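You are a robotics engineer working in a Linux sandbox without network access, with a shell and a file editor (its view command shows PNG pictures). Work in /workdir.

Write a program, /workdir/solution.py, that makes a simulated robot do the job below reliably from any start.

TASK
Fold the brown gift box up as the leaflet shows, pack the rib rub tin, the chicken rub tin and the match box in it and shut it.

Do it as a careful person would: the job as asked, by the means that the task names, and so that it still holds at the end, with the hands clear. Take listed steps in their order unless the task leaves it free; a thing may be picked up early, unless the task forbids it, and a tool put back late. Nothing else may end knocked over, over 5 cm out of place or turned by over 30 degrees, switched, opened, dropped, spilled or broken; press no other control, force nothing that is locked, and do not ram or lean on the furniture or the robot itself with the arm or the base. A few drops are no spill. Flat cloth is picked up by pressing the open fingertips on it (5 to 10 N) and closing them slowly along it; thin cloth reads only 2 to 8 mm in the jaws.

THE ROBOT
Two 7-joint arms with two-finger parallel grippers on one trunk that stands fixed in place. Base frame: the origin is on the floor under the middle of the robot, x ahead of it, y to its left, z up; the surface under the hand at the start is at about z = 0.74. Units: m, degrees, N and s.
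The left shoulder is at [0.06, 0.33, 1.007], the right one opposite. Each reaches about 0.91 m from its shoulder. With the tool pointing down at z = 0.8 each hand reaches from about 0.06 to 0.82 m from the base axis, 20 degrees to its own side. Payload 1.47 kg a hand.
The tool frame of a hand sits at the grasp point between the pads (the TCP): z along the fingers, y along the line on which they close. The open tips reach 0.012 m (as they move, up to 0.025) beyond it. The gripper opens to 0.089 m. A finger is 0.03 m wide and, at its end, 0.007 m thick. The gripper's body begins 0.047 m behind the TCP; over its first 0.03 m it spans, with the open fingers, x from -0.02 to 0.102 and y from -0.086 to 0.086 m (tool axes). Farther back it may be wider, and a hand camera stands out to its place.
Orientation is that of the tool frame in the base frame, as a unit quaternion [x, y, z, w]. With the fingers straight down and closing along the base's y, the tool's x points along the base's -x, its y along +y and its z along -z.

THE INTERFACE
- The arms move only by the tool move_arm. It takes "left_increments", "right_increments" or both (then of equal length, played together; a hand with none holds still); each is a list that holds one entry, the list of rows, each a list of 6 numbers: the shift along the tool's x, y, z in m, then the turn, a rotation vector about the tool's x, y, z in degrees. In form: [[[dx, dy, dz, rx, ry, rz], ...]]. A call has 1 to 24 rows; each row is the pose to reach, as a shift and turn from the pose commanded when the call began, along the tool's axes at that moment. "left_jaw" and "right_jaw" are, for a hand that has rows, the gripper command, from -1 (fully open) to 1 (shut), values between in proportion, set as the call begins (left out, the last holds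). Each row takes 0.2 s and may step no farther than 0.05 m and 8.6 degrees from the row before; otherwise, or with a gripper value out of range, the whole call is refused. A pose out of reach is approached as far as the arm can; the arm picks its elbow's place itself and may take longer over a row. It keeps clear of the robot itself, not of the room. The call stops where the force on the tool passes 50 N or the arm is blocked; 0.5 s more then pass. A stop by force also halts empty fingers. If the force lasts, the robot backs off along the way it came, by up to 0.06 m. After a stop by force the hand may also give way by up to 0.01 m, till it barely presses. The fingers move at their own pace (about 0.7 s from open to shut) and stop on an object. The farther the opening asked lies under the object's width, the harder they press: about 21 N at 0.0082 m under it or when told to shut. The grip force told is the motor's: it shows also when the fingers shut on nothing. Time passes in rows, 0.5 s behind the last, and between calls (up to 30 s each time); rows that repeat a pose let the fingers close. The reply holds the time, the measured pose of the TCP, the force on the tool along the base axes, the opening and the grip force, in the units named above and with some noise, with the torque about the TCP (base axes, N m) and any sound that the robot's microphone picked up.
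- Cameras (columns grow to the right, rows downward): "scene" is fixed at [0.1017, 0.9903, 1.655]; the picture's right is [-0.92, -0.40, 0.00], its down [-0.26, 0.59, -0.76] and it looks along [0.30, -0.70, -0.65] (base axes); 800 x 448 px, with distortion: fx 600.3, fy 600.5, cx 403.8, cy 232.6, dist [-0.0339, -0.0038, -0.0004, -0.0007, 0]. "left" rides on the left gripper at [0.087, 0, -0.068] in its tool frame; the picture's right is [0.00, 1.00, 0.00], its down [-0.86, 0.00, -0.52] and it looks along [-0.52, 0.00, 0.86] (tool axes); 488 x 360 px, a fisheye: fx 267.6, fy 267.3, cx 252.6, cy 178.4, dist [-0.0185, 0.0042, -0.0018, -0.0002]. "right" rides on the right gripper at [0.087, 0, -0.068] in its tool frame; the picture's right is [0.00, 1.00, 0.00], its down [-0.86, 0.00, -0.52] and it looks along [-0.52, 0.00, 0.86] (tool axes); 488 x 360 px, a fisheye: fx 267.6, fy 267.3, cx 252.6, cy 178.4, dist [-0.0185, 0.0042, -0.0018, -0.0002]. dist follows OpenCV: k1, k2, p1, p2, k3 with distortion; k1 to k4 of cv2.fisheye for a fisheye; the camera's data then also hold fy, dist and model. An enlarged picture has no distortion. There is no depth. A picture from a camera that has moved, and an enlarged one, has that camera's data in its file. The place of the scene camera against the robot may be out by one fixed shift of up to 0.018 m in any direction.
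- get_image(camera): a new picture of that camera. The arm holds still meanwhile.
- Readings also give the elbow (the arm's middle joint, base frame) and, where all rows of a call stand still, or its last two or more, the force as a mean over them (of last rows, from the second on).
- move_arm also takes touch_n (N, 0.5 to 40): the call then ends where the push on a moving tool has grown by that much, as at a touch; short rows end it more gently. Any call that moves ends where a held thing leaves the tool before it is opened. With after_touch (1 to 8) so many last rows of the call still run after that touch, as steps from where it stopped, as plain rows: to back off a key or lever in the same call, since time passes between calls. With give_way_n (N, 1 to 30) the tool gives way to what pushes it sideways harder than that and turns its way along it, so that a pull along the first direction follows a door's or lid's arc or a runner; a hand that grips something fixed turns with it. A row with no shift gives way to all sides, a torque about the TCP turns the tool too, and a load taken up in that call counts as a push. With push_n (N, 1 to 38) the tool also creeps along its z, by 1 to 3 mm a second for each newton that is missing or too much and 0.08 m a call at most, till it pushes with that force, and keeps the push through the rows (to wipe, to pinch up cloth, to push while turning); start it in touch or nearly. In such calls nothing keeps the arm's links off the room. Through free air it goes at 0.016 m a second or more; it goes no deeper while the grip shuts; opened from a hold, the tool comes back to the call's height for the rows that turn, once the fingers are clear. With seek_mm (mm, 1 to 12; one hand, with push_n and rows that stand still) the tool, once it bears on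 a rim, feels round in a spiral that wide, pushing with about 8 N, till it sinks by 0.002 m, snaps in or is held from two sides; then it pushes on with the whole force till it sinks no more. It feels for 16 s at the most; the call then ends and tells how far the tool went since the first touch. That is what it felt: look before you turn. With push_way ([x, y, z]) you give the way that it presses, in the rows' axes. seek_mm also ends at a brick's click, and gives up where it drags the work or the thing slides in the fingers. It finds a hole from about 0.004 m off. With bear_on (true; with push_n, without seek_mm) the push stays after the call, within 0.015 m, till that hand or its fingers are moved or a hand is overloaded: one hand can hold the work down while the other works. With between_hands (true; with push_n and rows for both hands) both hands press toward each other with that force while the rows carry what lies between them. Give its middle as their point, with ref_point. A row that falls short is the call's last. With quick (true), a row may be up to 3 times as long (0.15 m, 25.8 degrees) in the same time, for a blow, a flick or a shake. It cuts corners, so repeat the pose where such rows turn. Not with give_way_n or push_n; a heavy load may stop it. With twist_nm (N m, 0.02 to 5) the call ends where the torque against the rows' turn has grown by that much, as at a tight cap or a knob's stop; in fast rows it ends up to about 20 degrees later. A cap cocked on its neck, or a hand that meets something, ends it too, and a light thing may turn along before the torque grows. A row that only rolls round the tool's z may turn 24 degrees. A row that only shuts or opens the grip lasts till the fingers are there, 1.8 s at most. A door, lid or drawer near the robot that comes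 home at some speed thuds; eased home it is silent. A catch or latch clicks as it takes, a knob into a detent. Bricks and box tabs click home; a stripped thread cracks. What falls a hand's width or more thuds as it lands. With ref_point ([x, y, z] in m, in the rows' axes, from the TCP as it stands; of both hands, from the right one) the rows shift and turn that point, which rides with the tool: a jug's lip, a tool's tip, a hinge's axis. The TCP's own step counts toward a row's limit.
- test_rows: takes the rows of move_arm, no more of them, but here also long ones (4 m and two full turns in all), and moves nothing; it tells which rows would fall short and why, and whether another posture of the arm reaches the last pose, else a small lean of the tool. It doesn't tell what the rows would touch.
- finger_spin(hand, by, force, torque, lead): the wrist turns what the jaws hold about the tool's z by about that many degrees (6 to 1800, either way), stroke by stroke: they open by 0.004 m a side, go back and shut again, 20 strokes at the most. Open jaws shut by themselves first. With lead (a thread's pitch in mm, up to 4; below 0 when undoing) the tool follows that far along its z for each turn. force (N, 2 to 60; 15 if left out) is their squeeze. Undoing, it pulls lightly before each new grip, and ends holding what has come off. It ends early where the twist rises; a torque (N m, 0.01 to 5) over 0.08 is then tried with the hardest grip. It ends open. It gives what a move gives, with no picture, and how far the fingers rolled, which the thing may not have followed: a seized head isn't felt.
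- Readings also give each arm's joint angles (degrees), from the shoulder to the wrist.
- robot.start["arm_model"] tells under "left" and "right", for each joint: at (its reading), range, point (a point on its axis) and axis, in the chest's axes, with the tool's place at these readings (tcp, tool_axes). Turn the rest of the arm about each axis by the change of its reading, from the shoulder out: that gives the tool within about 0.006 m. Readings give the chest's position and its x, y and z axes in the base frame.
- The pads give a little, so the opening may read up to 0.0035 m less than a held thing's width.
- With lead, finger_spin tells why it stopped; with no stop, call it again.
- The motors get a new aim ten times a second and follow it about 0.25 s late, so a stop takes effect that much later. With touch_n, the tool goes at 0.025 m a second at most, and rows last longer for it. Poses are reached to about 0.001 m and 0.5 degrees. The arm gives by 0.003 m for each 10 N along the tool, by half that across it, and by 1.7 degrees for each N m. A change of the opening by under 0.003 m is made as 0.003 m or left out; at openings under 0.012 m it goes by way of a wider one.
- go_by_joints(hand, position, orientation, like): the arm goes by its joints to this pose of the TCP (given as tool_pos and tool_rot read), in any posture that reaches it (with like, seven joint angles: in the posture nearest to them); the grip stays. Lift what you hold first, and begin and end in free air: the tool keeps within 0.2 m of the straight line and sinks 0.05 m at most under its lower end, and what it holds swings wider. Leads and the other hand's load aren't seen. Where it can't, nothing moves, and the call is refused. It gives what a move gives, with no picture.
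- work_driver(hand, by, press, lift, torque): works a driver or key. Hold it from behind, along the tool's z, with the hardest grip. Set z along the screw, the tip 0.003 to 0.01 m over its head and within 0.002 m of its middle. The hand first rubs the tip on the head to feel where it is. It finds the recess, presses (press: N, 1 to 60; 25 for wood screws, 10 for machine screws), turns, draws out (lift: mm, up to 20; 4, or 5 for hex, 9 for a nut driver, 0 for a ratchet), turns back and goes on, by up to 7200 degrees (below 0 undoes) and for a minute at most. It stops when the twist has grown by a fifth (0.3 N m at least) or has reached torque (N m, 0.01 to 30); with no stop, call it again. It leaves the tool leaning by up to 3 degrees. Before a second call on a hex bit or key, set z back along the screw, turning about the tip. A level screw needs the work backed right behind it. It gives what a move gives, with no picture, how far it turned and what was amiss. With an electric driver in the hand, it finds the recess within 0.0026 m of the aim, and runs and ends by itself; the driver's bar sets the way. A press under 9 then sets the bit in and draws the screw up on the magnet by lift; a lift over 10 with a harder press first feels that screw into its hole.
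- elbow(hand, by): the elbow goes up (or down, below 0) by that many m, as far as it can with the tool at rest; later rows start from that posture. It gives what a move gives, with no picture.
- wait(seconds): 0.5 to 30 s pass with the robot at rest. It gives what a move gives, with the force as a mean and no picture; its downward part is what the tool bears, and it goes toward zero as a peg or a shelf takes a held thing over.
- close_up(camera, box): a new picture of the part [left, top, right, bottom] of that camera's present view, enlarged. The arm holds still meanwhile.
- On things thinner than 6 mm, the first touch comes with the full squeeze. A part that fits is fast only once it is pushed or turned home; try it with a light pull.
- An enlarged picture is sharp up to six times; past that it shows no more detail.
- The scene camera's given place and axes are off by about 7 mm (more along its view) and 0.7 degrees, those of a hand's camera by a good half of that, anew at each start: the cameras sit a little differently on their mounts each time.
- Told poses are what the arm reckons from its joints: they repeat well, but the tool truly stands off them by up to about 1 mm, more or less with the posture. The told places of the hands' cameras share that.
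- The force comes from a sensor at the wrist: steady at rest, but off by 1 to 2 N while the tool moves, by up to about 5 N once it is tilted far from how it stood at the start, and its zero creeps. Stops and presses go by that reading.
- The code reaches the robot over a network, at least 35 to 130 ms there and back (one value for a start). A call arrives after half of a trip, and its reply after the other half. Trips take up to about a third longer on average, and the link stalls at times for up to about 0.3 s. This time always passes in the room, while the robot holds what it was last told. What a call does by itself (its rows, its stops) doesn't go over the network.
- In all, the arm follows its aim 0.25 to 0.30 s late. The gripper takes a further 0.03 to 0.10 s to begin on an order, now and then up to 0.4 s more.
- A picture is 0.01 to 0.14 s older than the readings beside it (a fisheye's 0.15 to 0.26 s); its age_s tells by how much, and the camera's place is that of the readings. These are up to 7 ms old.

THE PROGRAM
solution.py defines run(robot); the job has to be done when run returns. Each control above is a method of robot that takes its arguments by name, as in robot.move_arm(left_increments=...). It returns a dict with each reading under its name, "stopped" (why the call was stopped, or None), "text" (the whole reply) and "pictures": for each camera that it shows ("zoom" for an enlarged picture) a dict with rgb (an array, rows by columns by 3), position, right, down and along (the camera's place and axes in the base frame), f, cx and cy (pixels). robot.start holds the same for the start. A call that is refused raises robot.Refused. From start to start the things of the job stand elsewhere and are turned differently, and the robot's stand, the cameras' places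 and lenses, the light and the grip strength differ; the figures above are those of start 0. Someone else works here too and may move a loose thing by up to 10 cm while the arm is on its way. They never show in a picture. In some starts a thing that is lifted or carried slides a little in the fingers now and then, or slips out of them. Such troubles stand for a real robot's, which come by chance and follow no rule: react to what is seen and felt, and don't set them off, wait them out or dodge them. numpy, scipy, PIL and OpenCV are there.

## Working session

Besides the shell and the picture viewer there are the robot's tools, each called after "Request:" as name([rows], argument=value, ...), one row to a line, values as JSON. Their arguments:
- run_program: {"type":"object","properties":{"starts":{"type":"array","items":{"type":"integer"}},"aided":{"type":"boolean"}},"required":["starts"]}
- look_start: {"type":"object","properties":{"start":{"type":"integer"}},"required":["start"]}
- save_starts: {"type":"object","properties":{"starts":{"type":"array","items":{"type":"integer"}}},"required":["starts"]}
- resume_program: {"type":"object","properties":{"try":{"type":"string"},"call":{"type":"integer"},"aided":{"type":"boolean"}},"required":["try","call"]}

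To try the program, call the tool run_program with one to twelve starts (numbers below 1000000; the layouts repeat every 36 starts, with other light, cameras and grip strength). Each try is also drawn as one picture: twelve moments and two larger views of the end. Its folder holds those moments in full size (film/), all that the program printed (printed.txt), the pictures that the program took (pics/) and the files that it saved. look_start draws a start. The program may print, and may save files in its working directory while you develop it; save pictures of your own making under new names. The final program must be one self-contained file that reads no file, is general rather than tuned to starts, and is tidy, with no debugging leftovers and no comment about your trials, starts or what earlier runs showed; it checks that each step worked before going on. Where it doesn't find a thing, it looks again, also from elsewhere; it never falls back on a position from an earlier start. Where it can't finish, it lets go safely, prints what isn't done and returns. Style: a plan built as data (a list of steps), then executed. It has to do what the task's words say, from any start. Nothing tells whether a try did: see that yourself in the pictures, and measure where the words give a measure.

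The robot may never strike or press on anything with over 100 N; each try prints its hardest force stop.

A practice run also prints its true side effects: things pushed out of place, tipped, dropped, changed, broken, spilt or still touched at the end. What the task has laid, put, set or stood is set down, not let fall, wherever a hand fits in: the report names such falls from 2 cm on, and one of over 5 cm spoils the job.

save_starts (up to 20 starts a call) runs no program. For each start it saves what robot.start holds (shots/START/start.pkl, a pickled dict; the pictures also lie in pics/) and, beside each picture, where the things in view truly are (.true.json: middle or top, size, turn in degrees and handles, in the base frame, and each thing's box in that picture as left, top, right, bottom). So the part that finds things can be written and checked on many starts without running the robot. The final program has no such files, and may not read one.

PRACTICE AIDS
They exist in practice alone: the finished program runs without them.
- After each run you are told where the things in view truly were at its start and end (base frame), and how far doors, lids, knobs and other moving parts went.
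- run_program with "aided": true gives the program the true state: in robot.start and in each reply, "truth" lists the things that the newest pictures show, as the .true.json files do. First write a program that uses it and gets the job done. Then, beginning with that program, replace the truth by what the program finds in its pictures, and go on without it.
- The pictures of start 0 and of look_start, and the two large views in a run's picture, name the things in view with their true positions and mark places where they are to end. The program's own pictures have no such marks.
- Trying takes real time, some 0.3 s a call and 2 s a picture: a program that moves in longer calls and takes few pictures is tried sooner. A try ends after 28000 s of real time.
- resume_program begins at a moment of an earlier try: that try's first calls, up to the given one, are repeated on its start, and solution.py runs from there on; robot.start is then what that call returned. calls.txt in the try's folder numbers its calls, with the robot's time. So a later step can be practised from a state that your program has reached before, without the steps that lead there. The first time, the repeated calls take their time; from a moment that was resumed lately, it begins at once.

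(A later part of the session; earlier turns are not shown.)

View /tmp/m264.png

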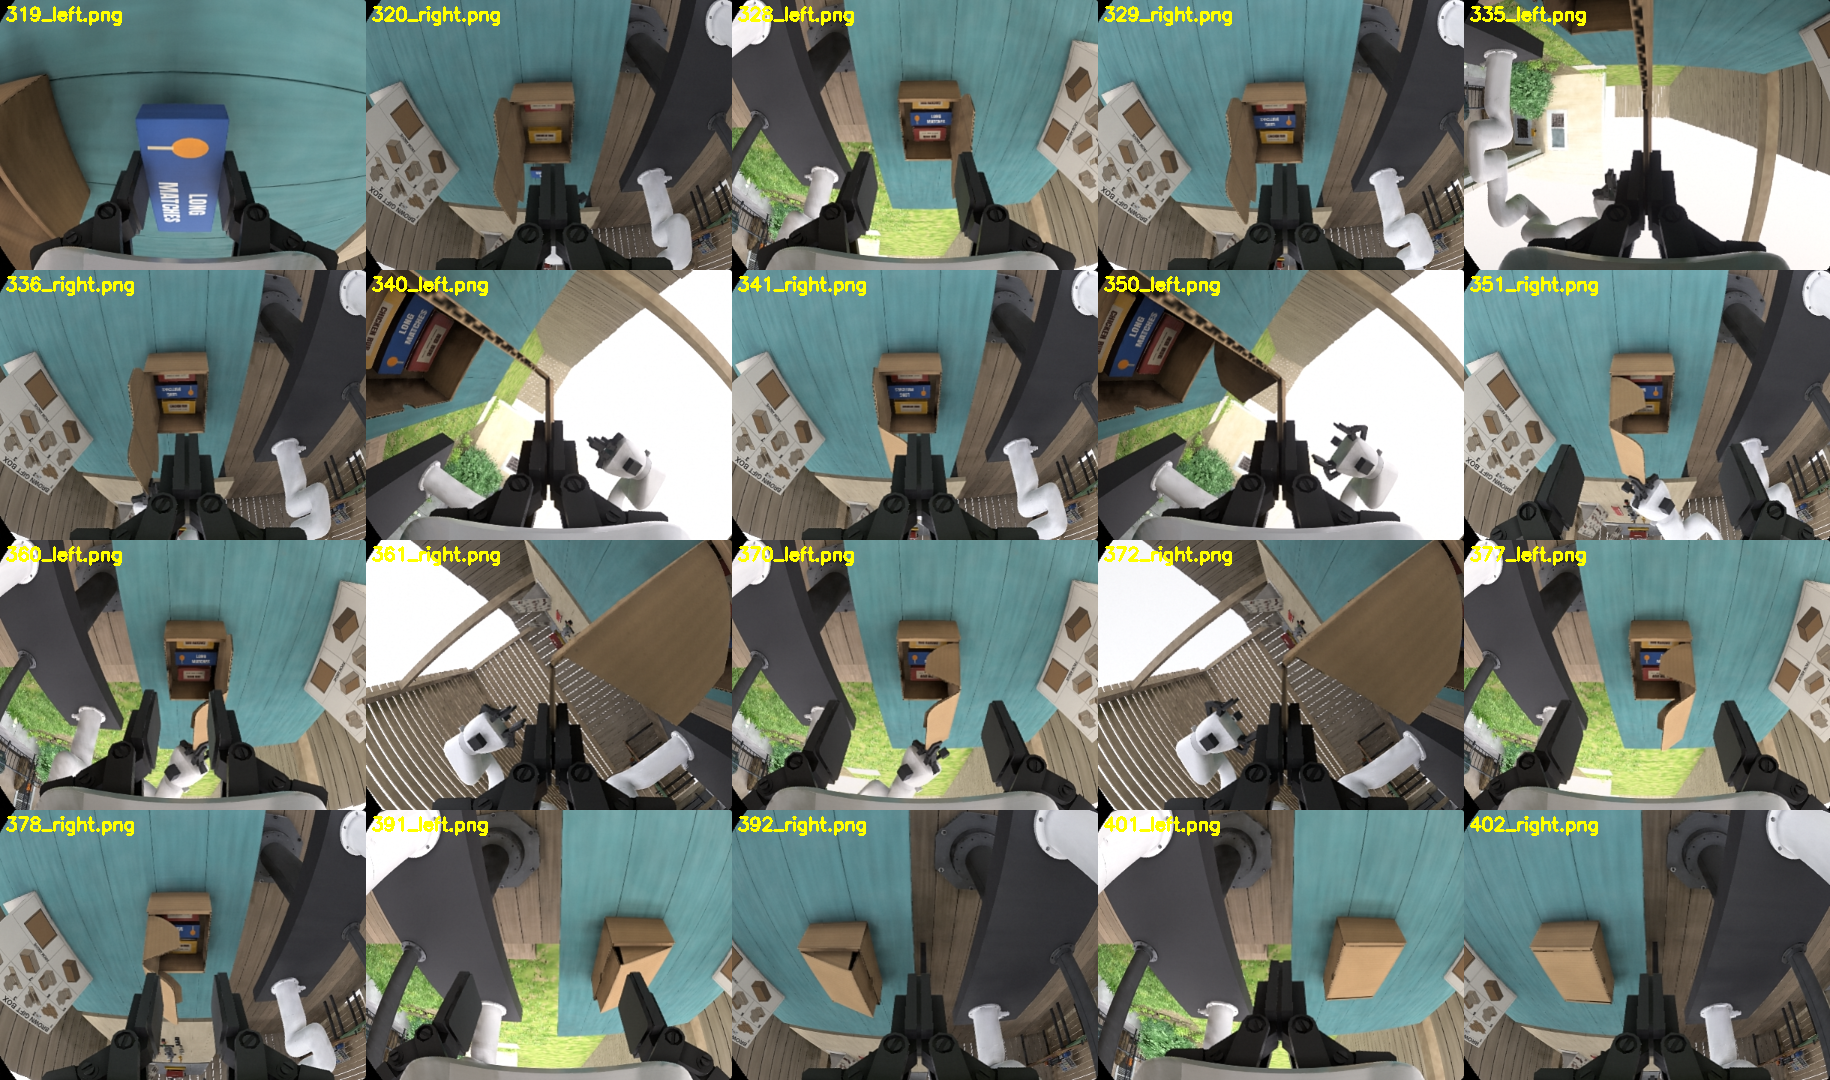

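```bash
cd /workdir && sed -n 400,950p solution.py
```

```text
    x = np.zeros(len(spread))
    for reach in reaches:
        thing = state(x)
        outlines = [view.outline(thing) for view in views]
        errors = np.concatenate([view.borders(*outline[2:], reach, inner) for view, outline in zip(views, outlines)])
        seen = np.isfinite(errors)
        errors, now = errors[seen] - x[3] * spread[3], across(x, outlines)
        slopes = np.column_stack([(across(x + step, outlines) - now)[seen] for step in np.eye(len(x)) * 0.01]) / 0.01
        change = np.zeros(len(x))
        for _ in range(4):
            weights = (1 + ((errors - slopes @ change) / (reach / 3)) ** 2) ** -2 / max(1, reach / 4) ** 2
            normal = slopes.T @ (slopes * weights[:, None]) + np.eye(len(x))
            change = np.linalg.solve(normal, slopes.T @ (errors * weights) - x)
        x = x + change
    thing = state(x)
    found = int((np.abs(errors - slopes @ change) < 1.5).sum())
    wrong = sum(view.bare(thing).sum() for view in views)
    return Fit(thing, found, int(wrong))


def table_map(views, colour, height=0.0):
    """For each cell of the table, in what share of the views that see it plainly it has this colour."""
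    votes, voters = np.zeros(GRID.shape[:2]), np.zeros(GRID.shape[:2])
    for view in views:
        pixels = view.project(GRID + UP * height)
        plain = sum(mask for name, mask in view.masks.items() if name not in ('grey', 'other'))
        nearness = np.linalg.norm(GRID - view.camera()[0], axis=-1) ** -3
        votes += sample(view.masks[colour], pixels, cv2.INTER_NEAREST) * nearness
        voters += sample(plain, pixels, cv2.INTER_NEAREST) * nearness
    return votes / np.maximum(voters, 1e-6)


def find_edge(views):
    """The x of the table's near edge."""
    table = cv2.medianBlur((table_map(views, 'table') > 0.5).astype(np.uint8), 5)[:, np.abs(GRID[0, :, 1]) < 0.55]
    require(table.any(0).mean() > 0.3, 'the table is not in view')
    edge = np.percentile(table.argmax(0)[table.any(0)], 30) * CELL
    found = []
    for view in views:
        if view.camera()[0][0] > edge + 0.05:
            line = np.array([(edge, y, TABLE) for y in np.arange(-0.4, 0.4, 0.005)])
            pixels = view.project(line)
            inward = (view.project(line + (0.001, 0, 0)) - pixels) / 0.001
            scale = np.linalg.norm(inward, axis=1)
            found += list(edge + view.borders(pixels, inward / scale[:, None], 8, 'other') / scale)
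    require(np.isfinite(found).sum() > 20, "the table's edge is not in view")
    return float(np.nanmedian(found))


def find_blank(views, edge):
    """Searches the whole table for the flat blank."""
    score = (table_map(views, 'card') - table_map(views, 'table')) * (GRID[..., 0] > edge)
    score = cv2.resize(score.astype(np.float32), None, fx=0.5, fy=0.5, interpolation=cv2.INTER_AREA)
    middle = GRID[GRID.shape[0] // 2, GRID.shape[1] // 2]
    best = []
    for yaw in range(0, 360, 5):
        flat = BLANK.laid(middle, yaw)
        pattern = (2.0 * footprint(flat) - footprint(flat, 0.03))[::2, ::2]
        match = cv2.filter2D(score, -1, pattern.astype(np.float32), borderType=cv2.BORDER_CONSTANT)
        row, column = np.unravel_index(match.argmax(), match.shape)
        best.append((match.max(), yaw, GRID[2 * row, 2 * column]))
    _, yaw, place = max(best, key=lambda entry: entry[0])
    return BLANK.laid(place, yaw)


def best_of(fits):
    return max(fits, key=lambda result: result.score, default=None)


def find_box(views, guess, ways, edge):
    """Finds the box near where it is thought to be, or else farther off; gives None if it is not in view.

    `ways` are other ways in which it may be folded.
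    """
    def settle(start):
        bends = [name for name in ('front', 'back', 'lid', 'flap') if start.angle(name if name == 'front' else 'back')]
        bends += [name for way in ways for name in way if start.angle(name)]
        return fit(views, start, 'card', dict.fromkeys(bends, 4))

    def settle_any(start):
        expected, *others = (settle(start.bent(way)) for way in ({}, *ways))
        return best_of([expected] + [other for other in others if other.score > expected.score + 6])

    best = settle_any(guess)
    if not best.sound(60):
        if guess.angle('back'):
            starts = [guess.moved((x, y, 0)) for x, y in product(np.arange(-0.1, 0.11, 0.05), repeat=2)]
        else:
            starts = [find_blank(views, edge).bent(guess.angles)]
        rough = best_of(fit(views, start, 'card', slack=(0.03, 15), reaches=(24, 20, 12, 8, 4)) for start in starts)
        best = settle_any(rough.thing)
    return best.thing if best.sound(60) else None


def left_behind(views, before, after, edge):
    """Whether card rather than table shows where the box was before a fold and is not after it."""
    table = block(470, 1100, 1).laid((edge + 0.245, 0), 0)
    card = bare = 0
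    for view in views:
        freed = view.cover(before) & view.cover(table) & ~cv2.dilate(view.cover(after), np.ones((3, 3)))
        card, bare = card + (view.masks['card'] & freed).sum(), bare + (view.masks['table'] & freed).sum()
    return card > bare + 10


def patches(cells):
    """The rectangles round the patches of a map: middle as (row, column), area, and turn of the long side."""
    cells = cv2.morphologyEx(cells.astype(np.uint8), cv2.MORPH_CLOSE, np.ones((5, 5)))
    for contour in cv2.findContours(cells, cv2.RETR_EXTERNAL, cv2.CHAIN_APPROX_NONE)[0]:
        (column, row), (across, along), angle = cv2.minAreaRect(contour)
        yield np.array([row, column]), cv2.contourArea(cv2.convexHull(contour)), 90 * (across > along) - angle


def fit_item(views, guess):
    return fit(views, guess, 'other', slack=(0.01, 10), reaches=(12, 8, 5, 3, 3))


def find_item(views, name, region):
    """Looks for an item within a region of the table map; gives None if it is not there."""
    item = ITEMS[name]
    size = item.length * item.width * 1e-6 / CELL ** 2
    cells = (table_map(views, item.colour, item.height / 1000) > 0.4) & region
    best = best_of(fit_item(views, block(*item[1:]).laid(GRID[0, 0, :2] + middle * CELL, yaw + turn))
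                   for middle, area, yaw in patches(cells) if 0.3 < area / size < 2 for turn in (0, 90))
    return best.thing if best and best.sound(15) else None


def find_packed(views, name, box):
    """The place on the box's floor where an item's colour shows; None if it is not in the box."""
    item = ITEMS[name]
    floor = np.stack(np.meshgrid(np.arange(-104, 105, 2), np.arange(-66, 67, 2), [CARD + item.height],
                                 indexing='ij'), -1)[:, :, 0]
    seen = []
    for view in views:
        cells = sample(view.masks[item.colour], view.project(box.c + floor @ box.R.T / 1000), cv2.INTER_NEAREST)
        seen += patches(cv2.morphologyEx(cells, cv2.MORPH_OPEN, np.ones((3, 3))))
    middle, area, _ = max(seen, key=lambda patch: patch[1], default=(None, 0, None))
    return floor[0, 0, :2] + 2 * middle if 4 * area > 0.4 * item.length * item.width else None


# ---------------------------------------------------------------- moving

# The joint angles near which an arm begins a piece of work, so that it stays within its ranges.
POSTURES = {
    'survey': (0, -20, 0, 110, 0, 70, -150),
    'watch': (0, -10, 0, 110, 20, 70, 110),
    'hook': (35, 0, 35, 150, -60, 35, 30),
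    'front': (30, 0, 20, 135, -20, 35, -30),
    'wing': (-20, 30, 10, 110, 70, 80, 120),
    'back ear': (0, 34, -16, 100, 66, 92, 150),
    'front ear': (-20, 10, 10, 130, 70, 80, 0),
    'ears': (-15, 12, 42, 115, -10, 55, -145),
    'side': (0, 10, 0, 130, 50, 60, 20),
    'pick': (0, 0, 0, 120, 0, 60, -30),
    'reach': (0, 40, 0, 70, 0, 90, -150),
    'flap': (-15, 25, 10, 105, 65, 85, 10),
    'lid': (-25, 45, 22, 96, 72, 83, 46),
    'tuck': (10, 0, 10, 100, 0, 70, 120),
    'backstop': (-10, 20, 10, 110, 50, 60, -30),
}
GIVE = 0.00045  # m by which an arm yields for each newton


def paced(start, ways, step, turn):
    """Rows, each a pose for every moving hand, that lead from the start along the ways in small steps."""
    rows, last = [], start
    for i in range(max(map(len, ways.values()))):
        goal = {hand: way[min(i, len(way) - 1)] for hand, way in ways.items()}
        gaps = np.array([last[hand].gap(goal[hand]) for hand in ways])
        count = max(1, int(np.ceil((gaps / (step, turn)).max() - 1e-3)))
        rows += [{hand: last[hand].toward(goal[hand], j / count) for hand in ways} for j in range(1, count + 1)]
        last = goal
    return rows


def increment(start, pose):
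    turn = Rotation.from_matrix(start.R.T @ pose.R).as_rotvec(degrees=True)
    return (start.R.T @ (pose.p - start.p)).tolist() + turn.tolist()


class Arms:
    """Both arms, moved by poses in the room. After every call it checks that they still hold what they should."""

    def __init__(self, robot):
        self.robot, self.reply = robot, robot.start
        self.aim = {hand: self.pose(hand) for hand in HANDS}
        self.unsure = set(HANDS)
        self.holding = {}
        self.clicks = 0
        self.mounts = {hand: np.zeros(6) for hand in HANDS}

    def pose(self, hand):
        place, turn = self.reply[f'{hand}_tool_pos'], self.reply[f'{hand}_tool_rot']
        return Pose(np.array(place, float), Rotation.from_quat(turn).as_matrix())

    def opening(self, hand):
        return self.reply[f'{hand}_opening']

    def force(self, hand):
        return np.array(self.reply.get(f'{hand}_mean force', self.reply[f'{hand}_contact_force']))

    def call(self, control, **arguments):
        try:
            self.reply = getattr(self.robot, control)(**arguments)
        except self.robot.Refused as refusal:
            raise Failed(f'the robot refused a move ({refusal})') from None
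        self.clicks += self.reply['text'].count('click')
        return self.reply['stopped']

    def check_holds(self):
        for hand, width in list(self.holding.items()):
            if self.opening(hand) < width / 2:
                del self.holding[hand]
                raise Failed(f'the {hand} hand lost its hold')

    def reached(self, row, distance, angle):
        """Whether the hands stand at these poses, but for what they yield to the force on them."""
        return all(self.pose(hand).near(pose.shifted(self.force(hand) * GIVE), distance, angle)
                   for hand, pose in row.items())

    def play(self, rows, jaws, **options):
        """One call of move_arm; gives why it was stopped, if it was."""
        for hand in rows[0]:
            options[f'{hand}_increments'] = [[increment(self.aim[hand], row[hand]) for row in rows]]
            if hand in jaws:
                options[f'{hand}_jaw'] = float(np.clip(1 - 2 * jaws[hand] / WIDE, -1, 1))
                self.holding.pop(hand, None)
        stopped = self.call('move_arm', **options)
        if not (stopped or 'push_n' in options or self.reached(rows[-1], 0.015, 6)):
            stopped = 'at the end of its reach'
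        for hand, pose in rows[-1].items():
            self.aim[hand] = self.pose(hand) if stopped else pose
            if stopped or not self.reached({hand: pose}, 0.004, 2):
                self.unsure.add(hand)
        self.check_holds()
        require(not stopped or 'left the tool' in stopped or 'as was asked' in stopped, f'the arm was {stopped}')
        return stopped

    def move(self, ways, jaws=(), step=0.045, turn=8.4, free=False, **options):
        """Leads hands along lists of poses; gives whether a touch ended that. `free` ways end in free air."""
        rows = paced(self.aim, ways, step, turn)
        for _ in range(8):
            stopped = self.play(rows[:24], jaws, **options)
            if stopped and 'as was asked' in stopped:
                return True
            rows, jaws = rows[int(stopped.split()[3]) - 1 if stopped else 24:], ()
            if not rows:
                break
            rows = paced(self.aim, {hand: [row[hand] for row in rows] for hand in ways}, step, turn)
        require(not rows, 'a move did not come to its end')
        if free:
            self.aim.update({hand: self.pose(hand) for hand in self.unsure & set(ways)})
            self.unsure -= set(ways)
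        return False

    def press(self, hand, way, force, **options):
        """Leads a hand along a way while it pushes straight down."""
        downward = (self.aim[hand].R.T @ -UP).tolist()
        self.play(paced(self.aim, {hand: way}, 0.045, 8.4), (), push_n=force, push_way=downward, **options)
        sunk = self.pose(hand).p - self.force(hand) * GIVE - self.aim[hand].p
        self.aim[hand] = self.aim[hand].shifted(UP * sunk[2])
        self.unsure.add(hand)

    def bear_down(self, hand, force):
        """Presses a hand down and keeps that up, without dragging sideways at what lies under it."""
        self.press(hand, [self.aim[hand]] * 8, force)
        eased = self.aim[hand].shifted(self.force(hand) * (1, 1, 0) * GIVE)
        self.press(hand, [eased] * 4, force, bear_on=True)

    def go(self, hand, pose, posture, tries=3):
        """Brings a hand through free air to a pose, with the arm in one of the postures."""
        try:
            stopped = self.call('go_by_joints', hand=hand, position=pose.p.tolist(), like=list(POSTURES[posture]),
                                orientation=Rotation.from_matrix(pose.R).as_quat().tolist())
        except Failed:
            require(tries > 1, f'the {hand} arm finds no way')
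            return self.go(hand, pose, posture, tries - 1)
        self.aim[hand] = self.pose(hand) if stopped else pose
        self.unsure.discard(hand)
        require(not stopped, f'the arm was {stopped}')

    def grip(self, jaws):
        self.move({hand: [self.aim[hand]] for hand in jaws}, jaws)

    def has(self, hand, width, leeway, what):
        """Checks by the opening that the shut jaws are on the thing meant, and keeps an eye on that from now on."""
        require(abs(self.opening(hand) - width) <= leeway, f'the {hand} hand did not get hold of {what}')
        self.holding[hand] = width

    def wait(self, seconds):
        self.call('wait', seconds=seconds)

    def views(self, hands=HANDS):
        self.wait(0.5)
        return [View(hand, self.robot.get_image(camera=hand)['pictures'][hand], self.mounts[hand]) for hand in hands]


# ---------------------------------------------------------------- the job

SQUARE = -90  # the box's yaw when its front wall faces the robot
PINCHED = 0.0032  # the opening of jaws that are shut on the card
WALL = 0.0095  # that of jaws shut on a finished side wall
REACH = 0.67  # how far from its shoulder a hand grips from above with ease
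STROKES = 16
LOOKOUTS = (0.47, 0.2), (0.52, 0.33)  # how far ahead and aside the hands stand to look round
RISING = [{'back': angle} for angle in range(0, 90, 15)]
SHUTTING = [{'lid': lid, 'flap': flap}
            for lid, flap in ((5, 55), (25, 60), (45, 65), (56, 100), (65, 60), (68, 105), (80, 50), (85, 95))]
# The way of the fingers that back the box while it is shut: the places of their tips and where they point.
BACKSTOP = (((190, 110, 130), (-6, 0, -8)), ((70, 110, 80), (-15, -4, -12)),
            ((-15, 98, 62), (-15, -8, -11)), ((-15, 83, 62), (-15, -8, -11)))
# Edges by which the blank can be pushed round anticlockwise: the place, the way out, and what it turns about.
HANDLES = np.array([((222, -62), (0, -1), (-115, 65)), ((-222, 62), (0, 1), (115, 65)),
                    ((92, 298), (1, 0), (0, -44)), ((-167, -98), (-1, 0), (0, 235)),
                    ((160, 218), (1, 0), (-35, -64)), ((120, -136), (0, -1), (-145, 104))])
# A fingertip's way and pressure, how far the wrist stands aside of the tip, how the blank will lie meanwhile,
# and the least and the greatest x that it covers.
Stroke = namedtuple('Stroke', 'spots force lean stations span', defaults=[None])
Load = namedtuple('Load', 'hand rest')  # a hand that carries an item, and where it could set it down


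def rolling(side):
    """The ways in which a side wall may stand, from flat to rolled in."""
    stages = ((0, 0, 0), (20, 0, 0), (45, 3, 3), (47, 20, 8), (49, 53, 18), (50, 15, 60), (50, 50, 55),
              (70, 55, 70), (90, 90, 90))
    return [dict(zip((f'{side} outer', f'{side} top', f'{side} inner'), stage)) for stage in stages]


def on_front(box, hand='right'):
    return box.pinch('front', SIDE[hand] * 72, -111.5, (0, 1), (-SIDE[hand], 0))


def on_wing(box):
    return box.pinch('left wing', -132, 210, (1, 0), (0, -1))


def on_flap(box, hand):
    return box.pinch('flap', SIDE[hand] * 68, 305, (-SIDE[hand], -0.47), (0, -1))


def over_side(box, hand, x, z, lean, opening=0.0):
    """The pose with the inner finger's pad ending at this place by a side wall, the hand leaning outward."""
    k = SIDE[hand]
    R = rot(box.V(0, 1, 0), k * lean) @ rot(box.V(1, 0, 0), 3) @ pointing(-UP, box.V(0, 1, 0))
    return pad(box.P(k * x, -42, z + 2.5), R, opening, box.V(-k, 0, 0))


def turning(box, angle):
    """The strokes in which a fingertip, sliding on the table, pushes the blank round by one of its edges."""
    for place, outward, pivot in HANDLES * (np.sign(angle), 1):
        stations = [box.swung((*pivot, 0), UP, angle * t) for t in np.linspace(0, 1, 7)]
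        normals = [station.V(*outward, 0) for station in stations]
        spots = [station.P(*place, 0) + normal * (np.abs(normal) @ (0.005, 0.015, 0))
                 for station, normal in zip(stations, normals)]
        span = np.percentile([station.rim()[0][:, 0] for station in stations], (0, 100))
        spots = np.array([spots[0] + normals[0] * 0.008, *spots])
        yield Stroke(spots, 3, leaning(spots), stations, span)


def dragging(box, shift):
    """The stroke in which a fingertip pressed on the blank drags it; the blank follows by half of the way.

    The wrist goes ahead of the tip as far as the arm allows, since a tip that is pushed ahead judders.
    """
    shift = shift * min(1, 0.11 / np.linalg.norm(shift))
    spots = box.P(0, 30, 0) + np.outer((-0.5, 1.5), shift)
    lean = max(np.outer(np.linspace(0.1, 0, 5), unit(shift)), key=lambda lean: min(0, ease(spots + lean) + 0.01))
    return Stroke(spots, 7, lean, [box.moved(shift * t) for t in np.linspace(0, 1, 5)])


def nearer_hand(points):
    return 'left' if np.mean(points[..., 1]) > 0 else 'right'


def leaning(spots):
    """How far the wrist stays behind a fingertip that has to reach these spots."""
    return np.array([np.interp(spots[:, 0].max(), [0.58, 0.72], [0, -0.09]), 0, 0])


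def shoulder(hand):
    return np.array([0.06, -SIDE[hand] * 0.33, 1.007])


def reach(hand, point):
    return np.linalg.norm((point - shoulder(hand))[..., :2], axis=-1)


def ease(places):
    """By how much the nearer hand's wrist, above these places, stays in reach and on its own side."""
    hand = nearer_hand(places)
    far = reach(hand, places)
    return min(far.min() - 0.31, REACH - far.max(), 0.1 - (SIDE[hand] * places[:, 1]).max())


class Job:
    """What is known of the things on the table, and all that is done with them."""

    def __init__(self, robot):
        self.arms = Arms(robot)
        self.edge = None
        self.box = BLANK
        self.items = {}
        self.held = None
        self.load = None
        self.views, self.looked = [], None
        self.lookouts = cycle(LOOKOUTS)

    @property
    def bench(self):
        """The box as it is now, at the place where both arms can work on it."""
        return self.box.laid((max(0.495, self.edge + 0.1), 0), SQUARE)

    # ------------------------------------------------------------ looking

    def watch_post(self, hand):
        """Where a hand is out of the way and its camera sees the box."""
        k = SIDE[hand]
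        return Pose(self.bench.P(k * 258, -20, 367), rot((1, 0, 0), k * 15) @ down(-k * 90))

    def stand_by(self, *hands):
        for hand in hands:
            if not self.arms.aim[hand].near(self.watch_post(hand), 0.005, 2):
                self.arms.go(hand, self.watch_post(hand), 'watch')

    def look_round(self):
        """Pictures in all directions from high above the table, from another place than the last time."""
        arms, (ahead, aside) = self.arms, next(self.lookouts)

        def above(hand, turn):
            return Pose(np.array([ahead, -SIDE[hand] * aside, TABLE + 0.34]), down(180 - SIDE[hand] * turn))

        arms.move({hand: [Pose(above(hand, 0).p, arms.aim[hand].R)] for hand in HANDS},
                  dict.fromkeys(HANDS, WIDE), free=True)
        for hand in HANDS:
            arms.go(hand, above(hand, 0), 'survey')
        views = arms.views()
        for turn in (0, 90, 180):
            arms.move({hand: [above(hand, turn + 22.5 * i) for i in range(1, 5)] for hand in HANDS}, turn=23)
            views += arms.views()
        return views

    def survey(self):
        views = self.look_round()
        found = fit(views, find_blank(views, find_edge(views)), 'card', calibrate=True)
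        require(found.sound(300), 'the flat box is not in view')
        self.box, self.edge = found.thing, find_edge(views)
        for name in ITEMS:
            self.items[name] = find_item(views, name, GRID[..., 0] > self.edge)
            require(self.items[name], f'the {name} is not in view')

    def pictures(self):
        """Pictures from both hands: new ones, unless nothing has happened since the last."""
        if self.looked is not self.arms.reply:
            self.views = self.arms.views()
            self.looked = self.arms.reply
        return self.views

    def look(self, *ways):
        """Finds the box anew; `ways` are other ways in which it may be folded by now."""
        found = find_box(self.pictures(), self.box, ways, self.edge)
        require(found, 'the box is not in view')
        self.box = found
        return found

    def search_box(self, ways):
        """With both hands free: finds the box, from other places too if need be."""
        found = find_box(self.pictures(), self.box, ways, self.edge)
        if not found:
            found = find_box(self.look_round(), self.box, ways, self.edge)
            self.stand_by(*HANDS)
        require(found, 'the box is not in view')
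        self.box = found

    def confirm_fold(self, plate, angle):
        """Checks by looking that a plate has left the place where it stood unfolded."""
        self.box = self.box.bent({plate: angle})
        folded = self.look()
        if left_behind(self.pictures(), folded.bent({plate: 0}), folded, self.edge):
            self.box = folded.bent({plate: 0})
            raise Failed(f'the {plate} did not fold')

    def confirm_upright(self):
        box = self.look({'front': 73}, {'back': 76})
        require(min(box.angle('front'), box.angle('back')) > 83, 'the walls do not stand upright')

    def confirm_still(self, before):
        require(np.linalg.norm(self.box.c - before.c) < 0.008, 'the box has slid in the jaws')

    def confirm_shut(self, angle, otherwise):
        """Checks that the lid is down so far and its flap inside, from where the flap would show against the table."""
        self.stand_by(*HANDS)
        self.arms.move({hand: [self.watch_post(hand).shifted((-0.17, 0, -0.1))] for hand in HANDS})
        box = self.look(*SHUTTING)
        require(box.angle('lid') > angle and box.angle('flap') > 78, otherwise)

    # ------------------------------------------------------------ holding and letting go

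    def draw_back(self, *hands):
        """Lets go with these hands and takes them away."""
        arms = self.arms
        away = {hand: arms.aim[hand].back(0.08) for hand in hands if arms.aim[hand].p[2] < TABLE + 0.3}
        jaws = {hand: arms.opening(hand) + 0.028 for hand in away if 0.001 < arms.opening(hand) < 0.08}
        if jaws:
            arms.grip(jaws)
        aside = {hand: -SIDE[hand] * np.clip(0.25 + SIDE[hand] * pose.p[1], 0, 0.15) for hand, pose in away.items()}
        if away:
            arms.move({hand: [pose, pose.shifted([0, aside[hand], 0.06])] for hand, pose in away.items()}, free=True)
        self.stand_by(*hands)

    def carried(self, hand, box):
        """The pose of a hand that holds the box, if the box is to lie like this."""
        turn, (p, R) = box.R @ self.box.R.T, self.arms.aim[hand]
        return Pose(box.c + turn @ (p - self.box.c), turn @ R)

    def strayed(self, distance, angle):
        box, bench = self.box, self.bench
        return box.angle('back') > 45 and not Pose(box.c, box.R).near(Pose(bench.c, bench.R), distance, angle)

    def slide_home(self, hand):
        """Slides the box with the hand that holds it back to its place, if it has strayed."""
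        self.look()
        if self.strayed(0.012, 3):
            self.arms.move({hand: [self.carried(hand, self.bench)]}, step=0.012, turn=3)
            self.box = self.bench

    def take_hold(self, hand, pose, posture, what):
        """A hand comes from outside and above, and pinches the card; the other one then lets go."""
        arms = self.arms
        arms.go(hand, pose.back(0.11).shifted([0, -SIDE[hand] * 0.1 * abs(pose.R[2, 2]), 0.04]), posture)
        arms.move({hand: [pose.back(0.06), pose]}, {hand: 0.045}, step=0.03, free=True)
        arms.grip({hand: 0})
        arms.has(hand, PINCHED, 0.0012, what)
        self.draw_back(OTHER[hand])

    def hold_front(self, hand):
        self.draw_back(OTHER[hand])
        self.take_hold(hand, on_front(self.look(), hand), 'front', 'the front wall')
        self.slide_home(hand)

    def hold_flap(self, hand):
        self.take_hold(hand, on_flap(self.look(), hand), 'flap', 'the tuck flap')
        self.slide_home(hand)

    def hold_ears(self, hand):
        """A hand pinches both ears of its side and presses them on the floor, which keeps both walls upright."""
        arms, k, helper = self.arms, SIDE[hand], OTHER[hand]
        self.hold(Job.hold_front, helper)
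        box = self.look().bent({f'{hand} front ear': 90, f'{hand} back ear': 90})
        R = rot(box.V(1, 0, 0), 1) @ pointing(-UP, box.V(0, -1, 0))

        def on_ear(wall, along):
```

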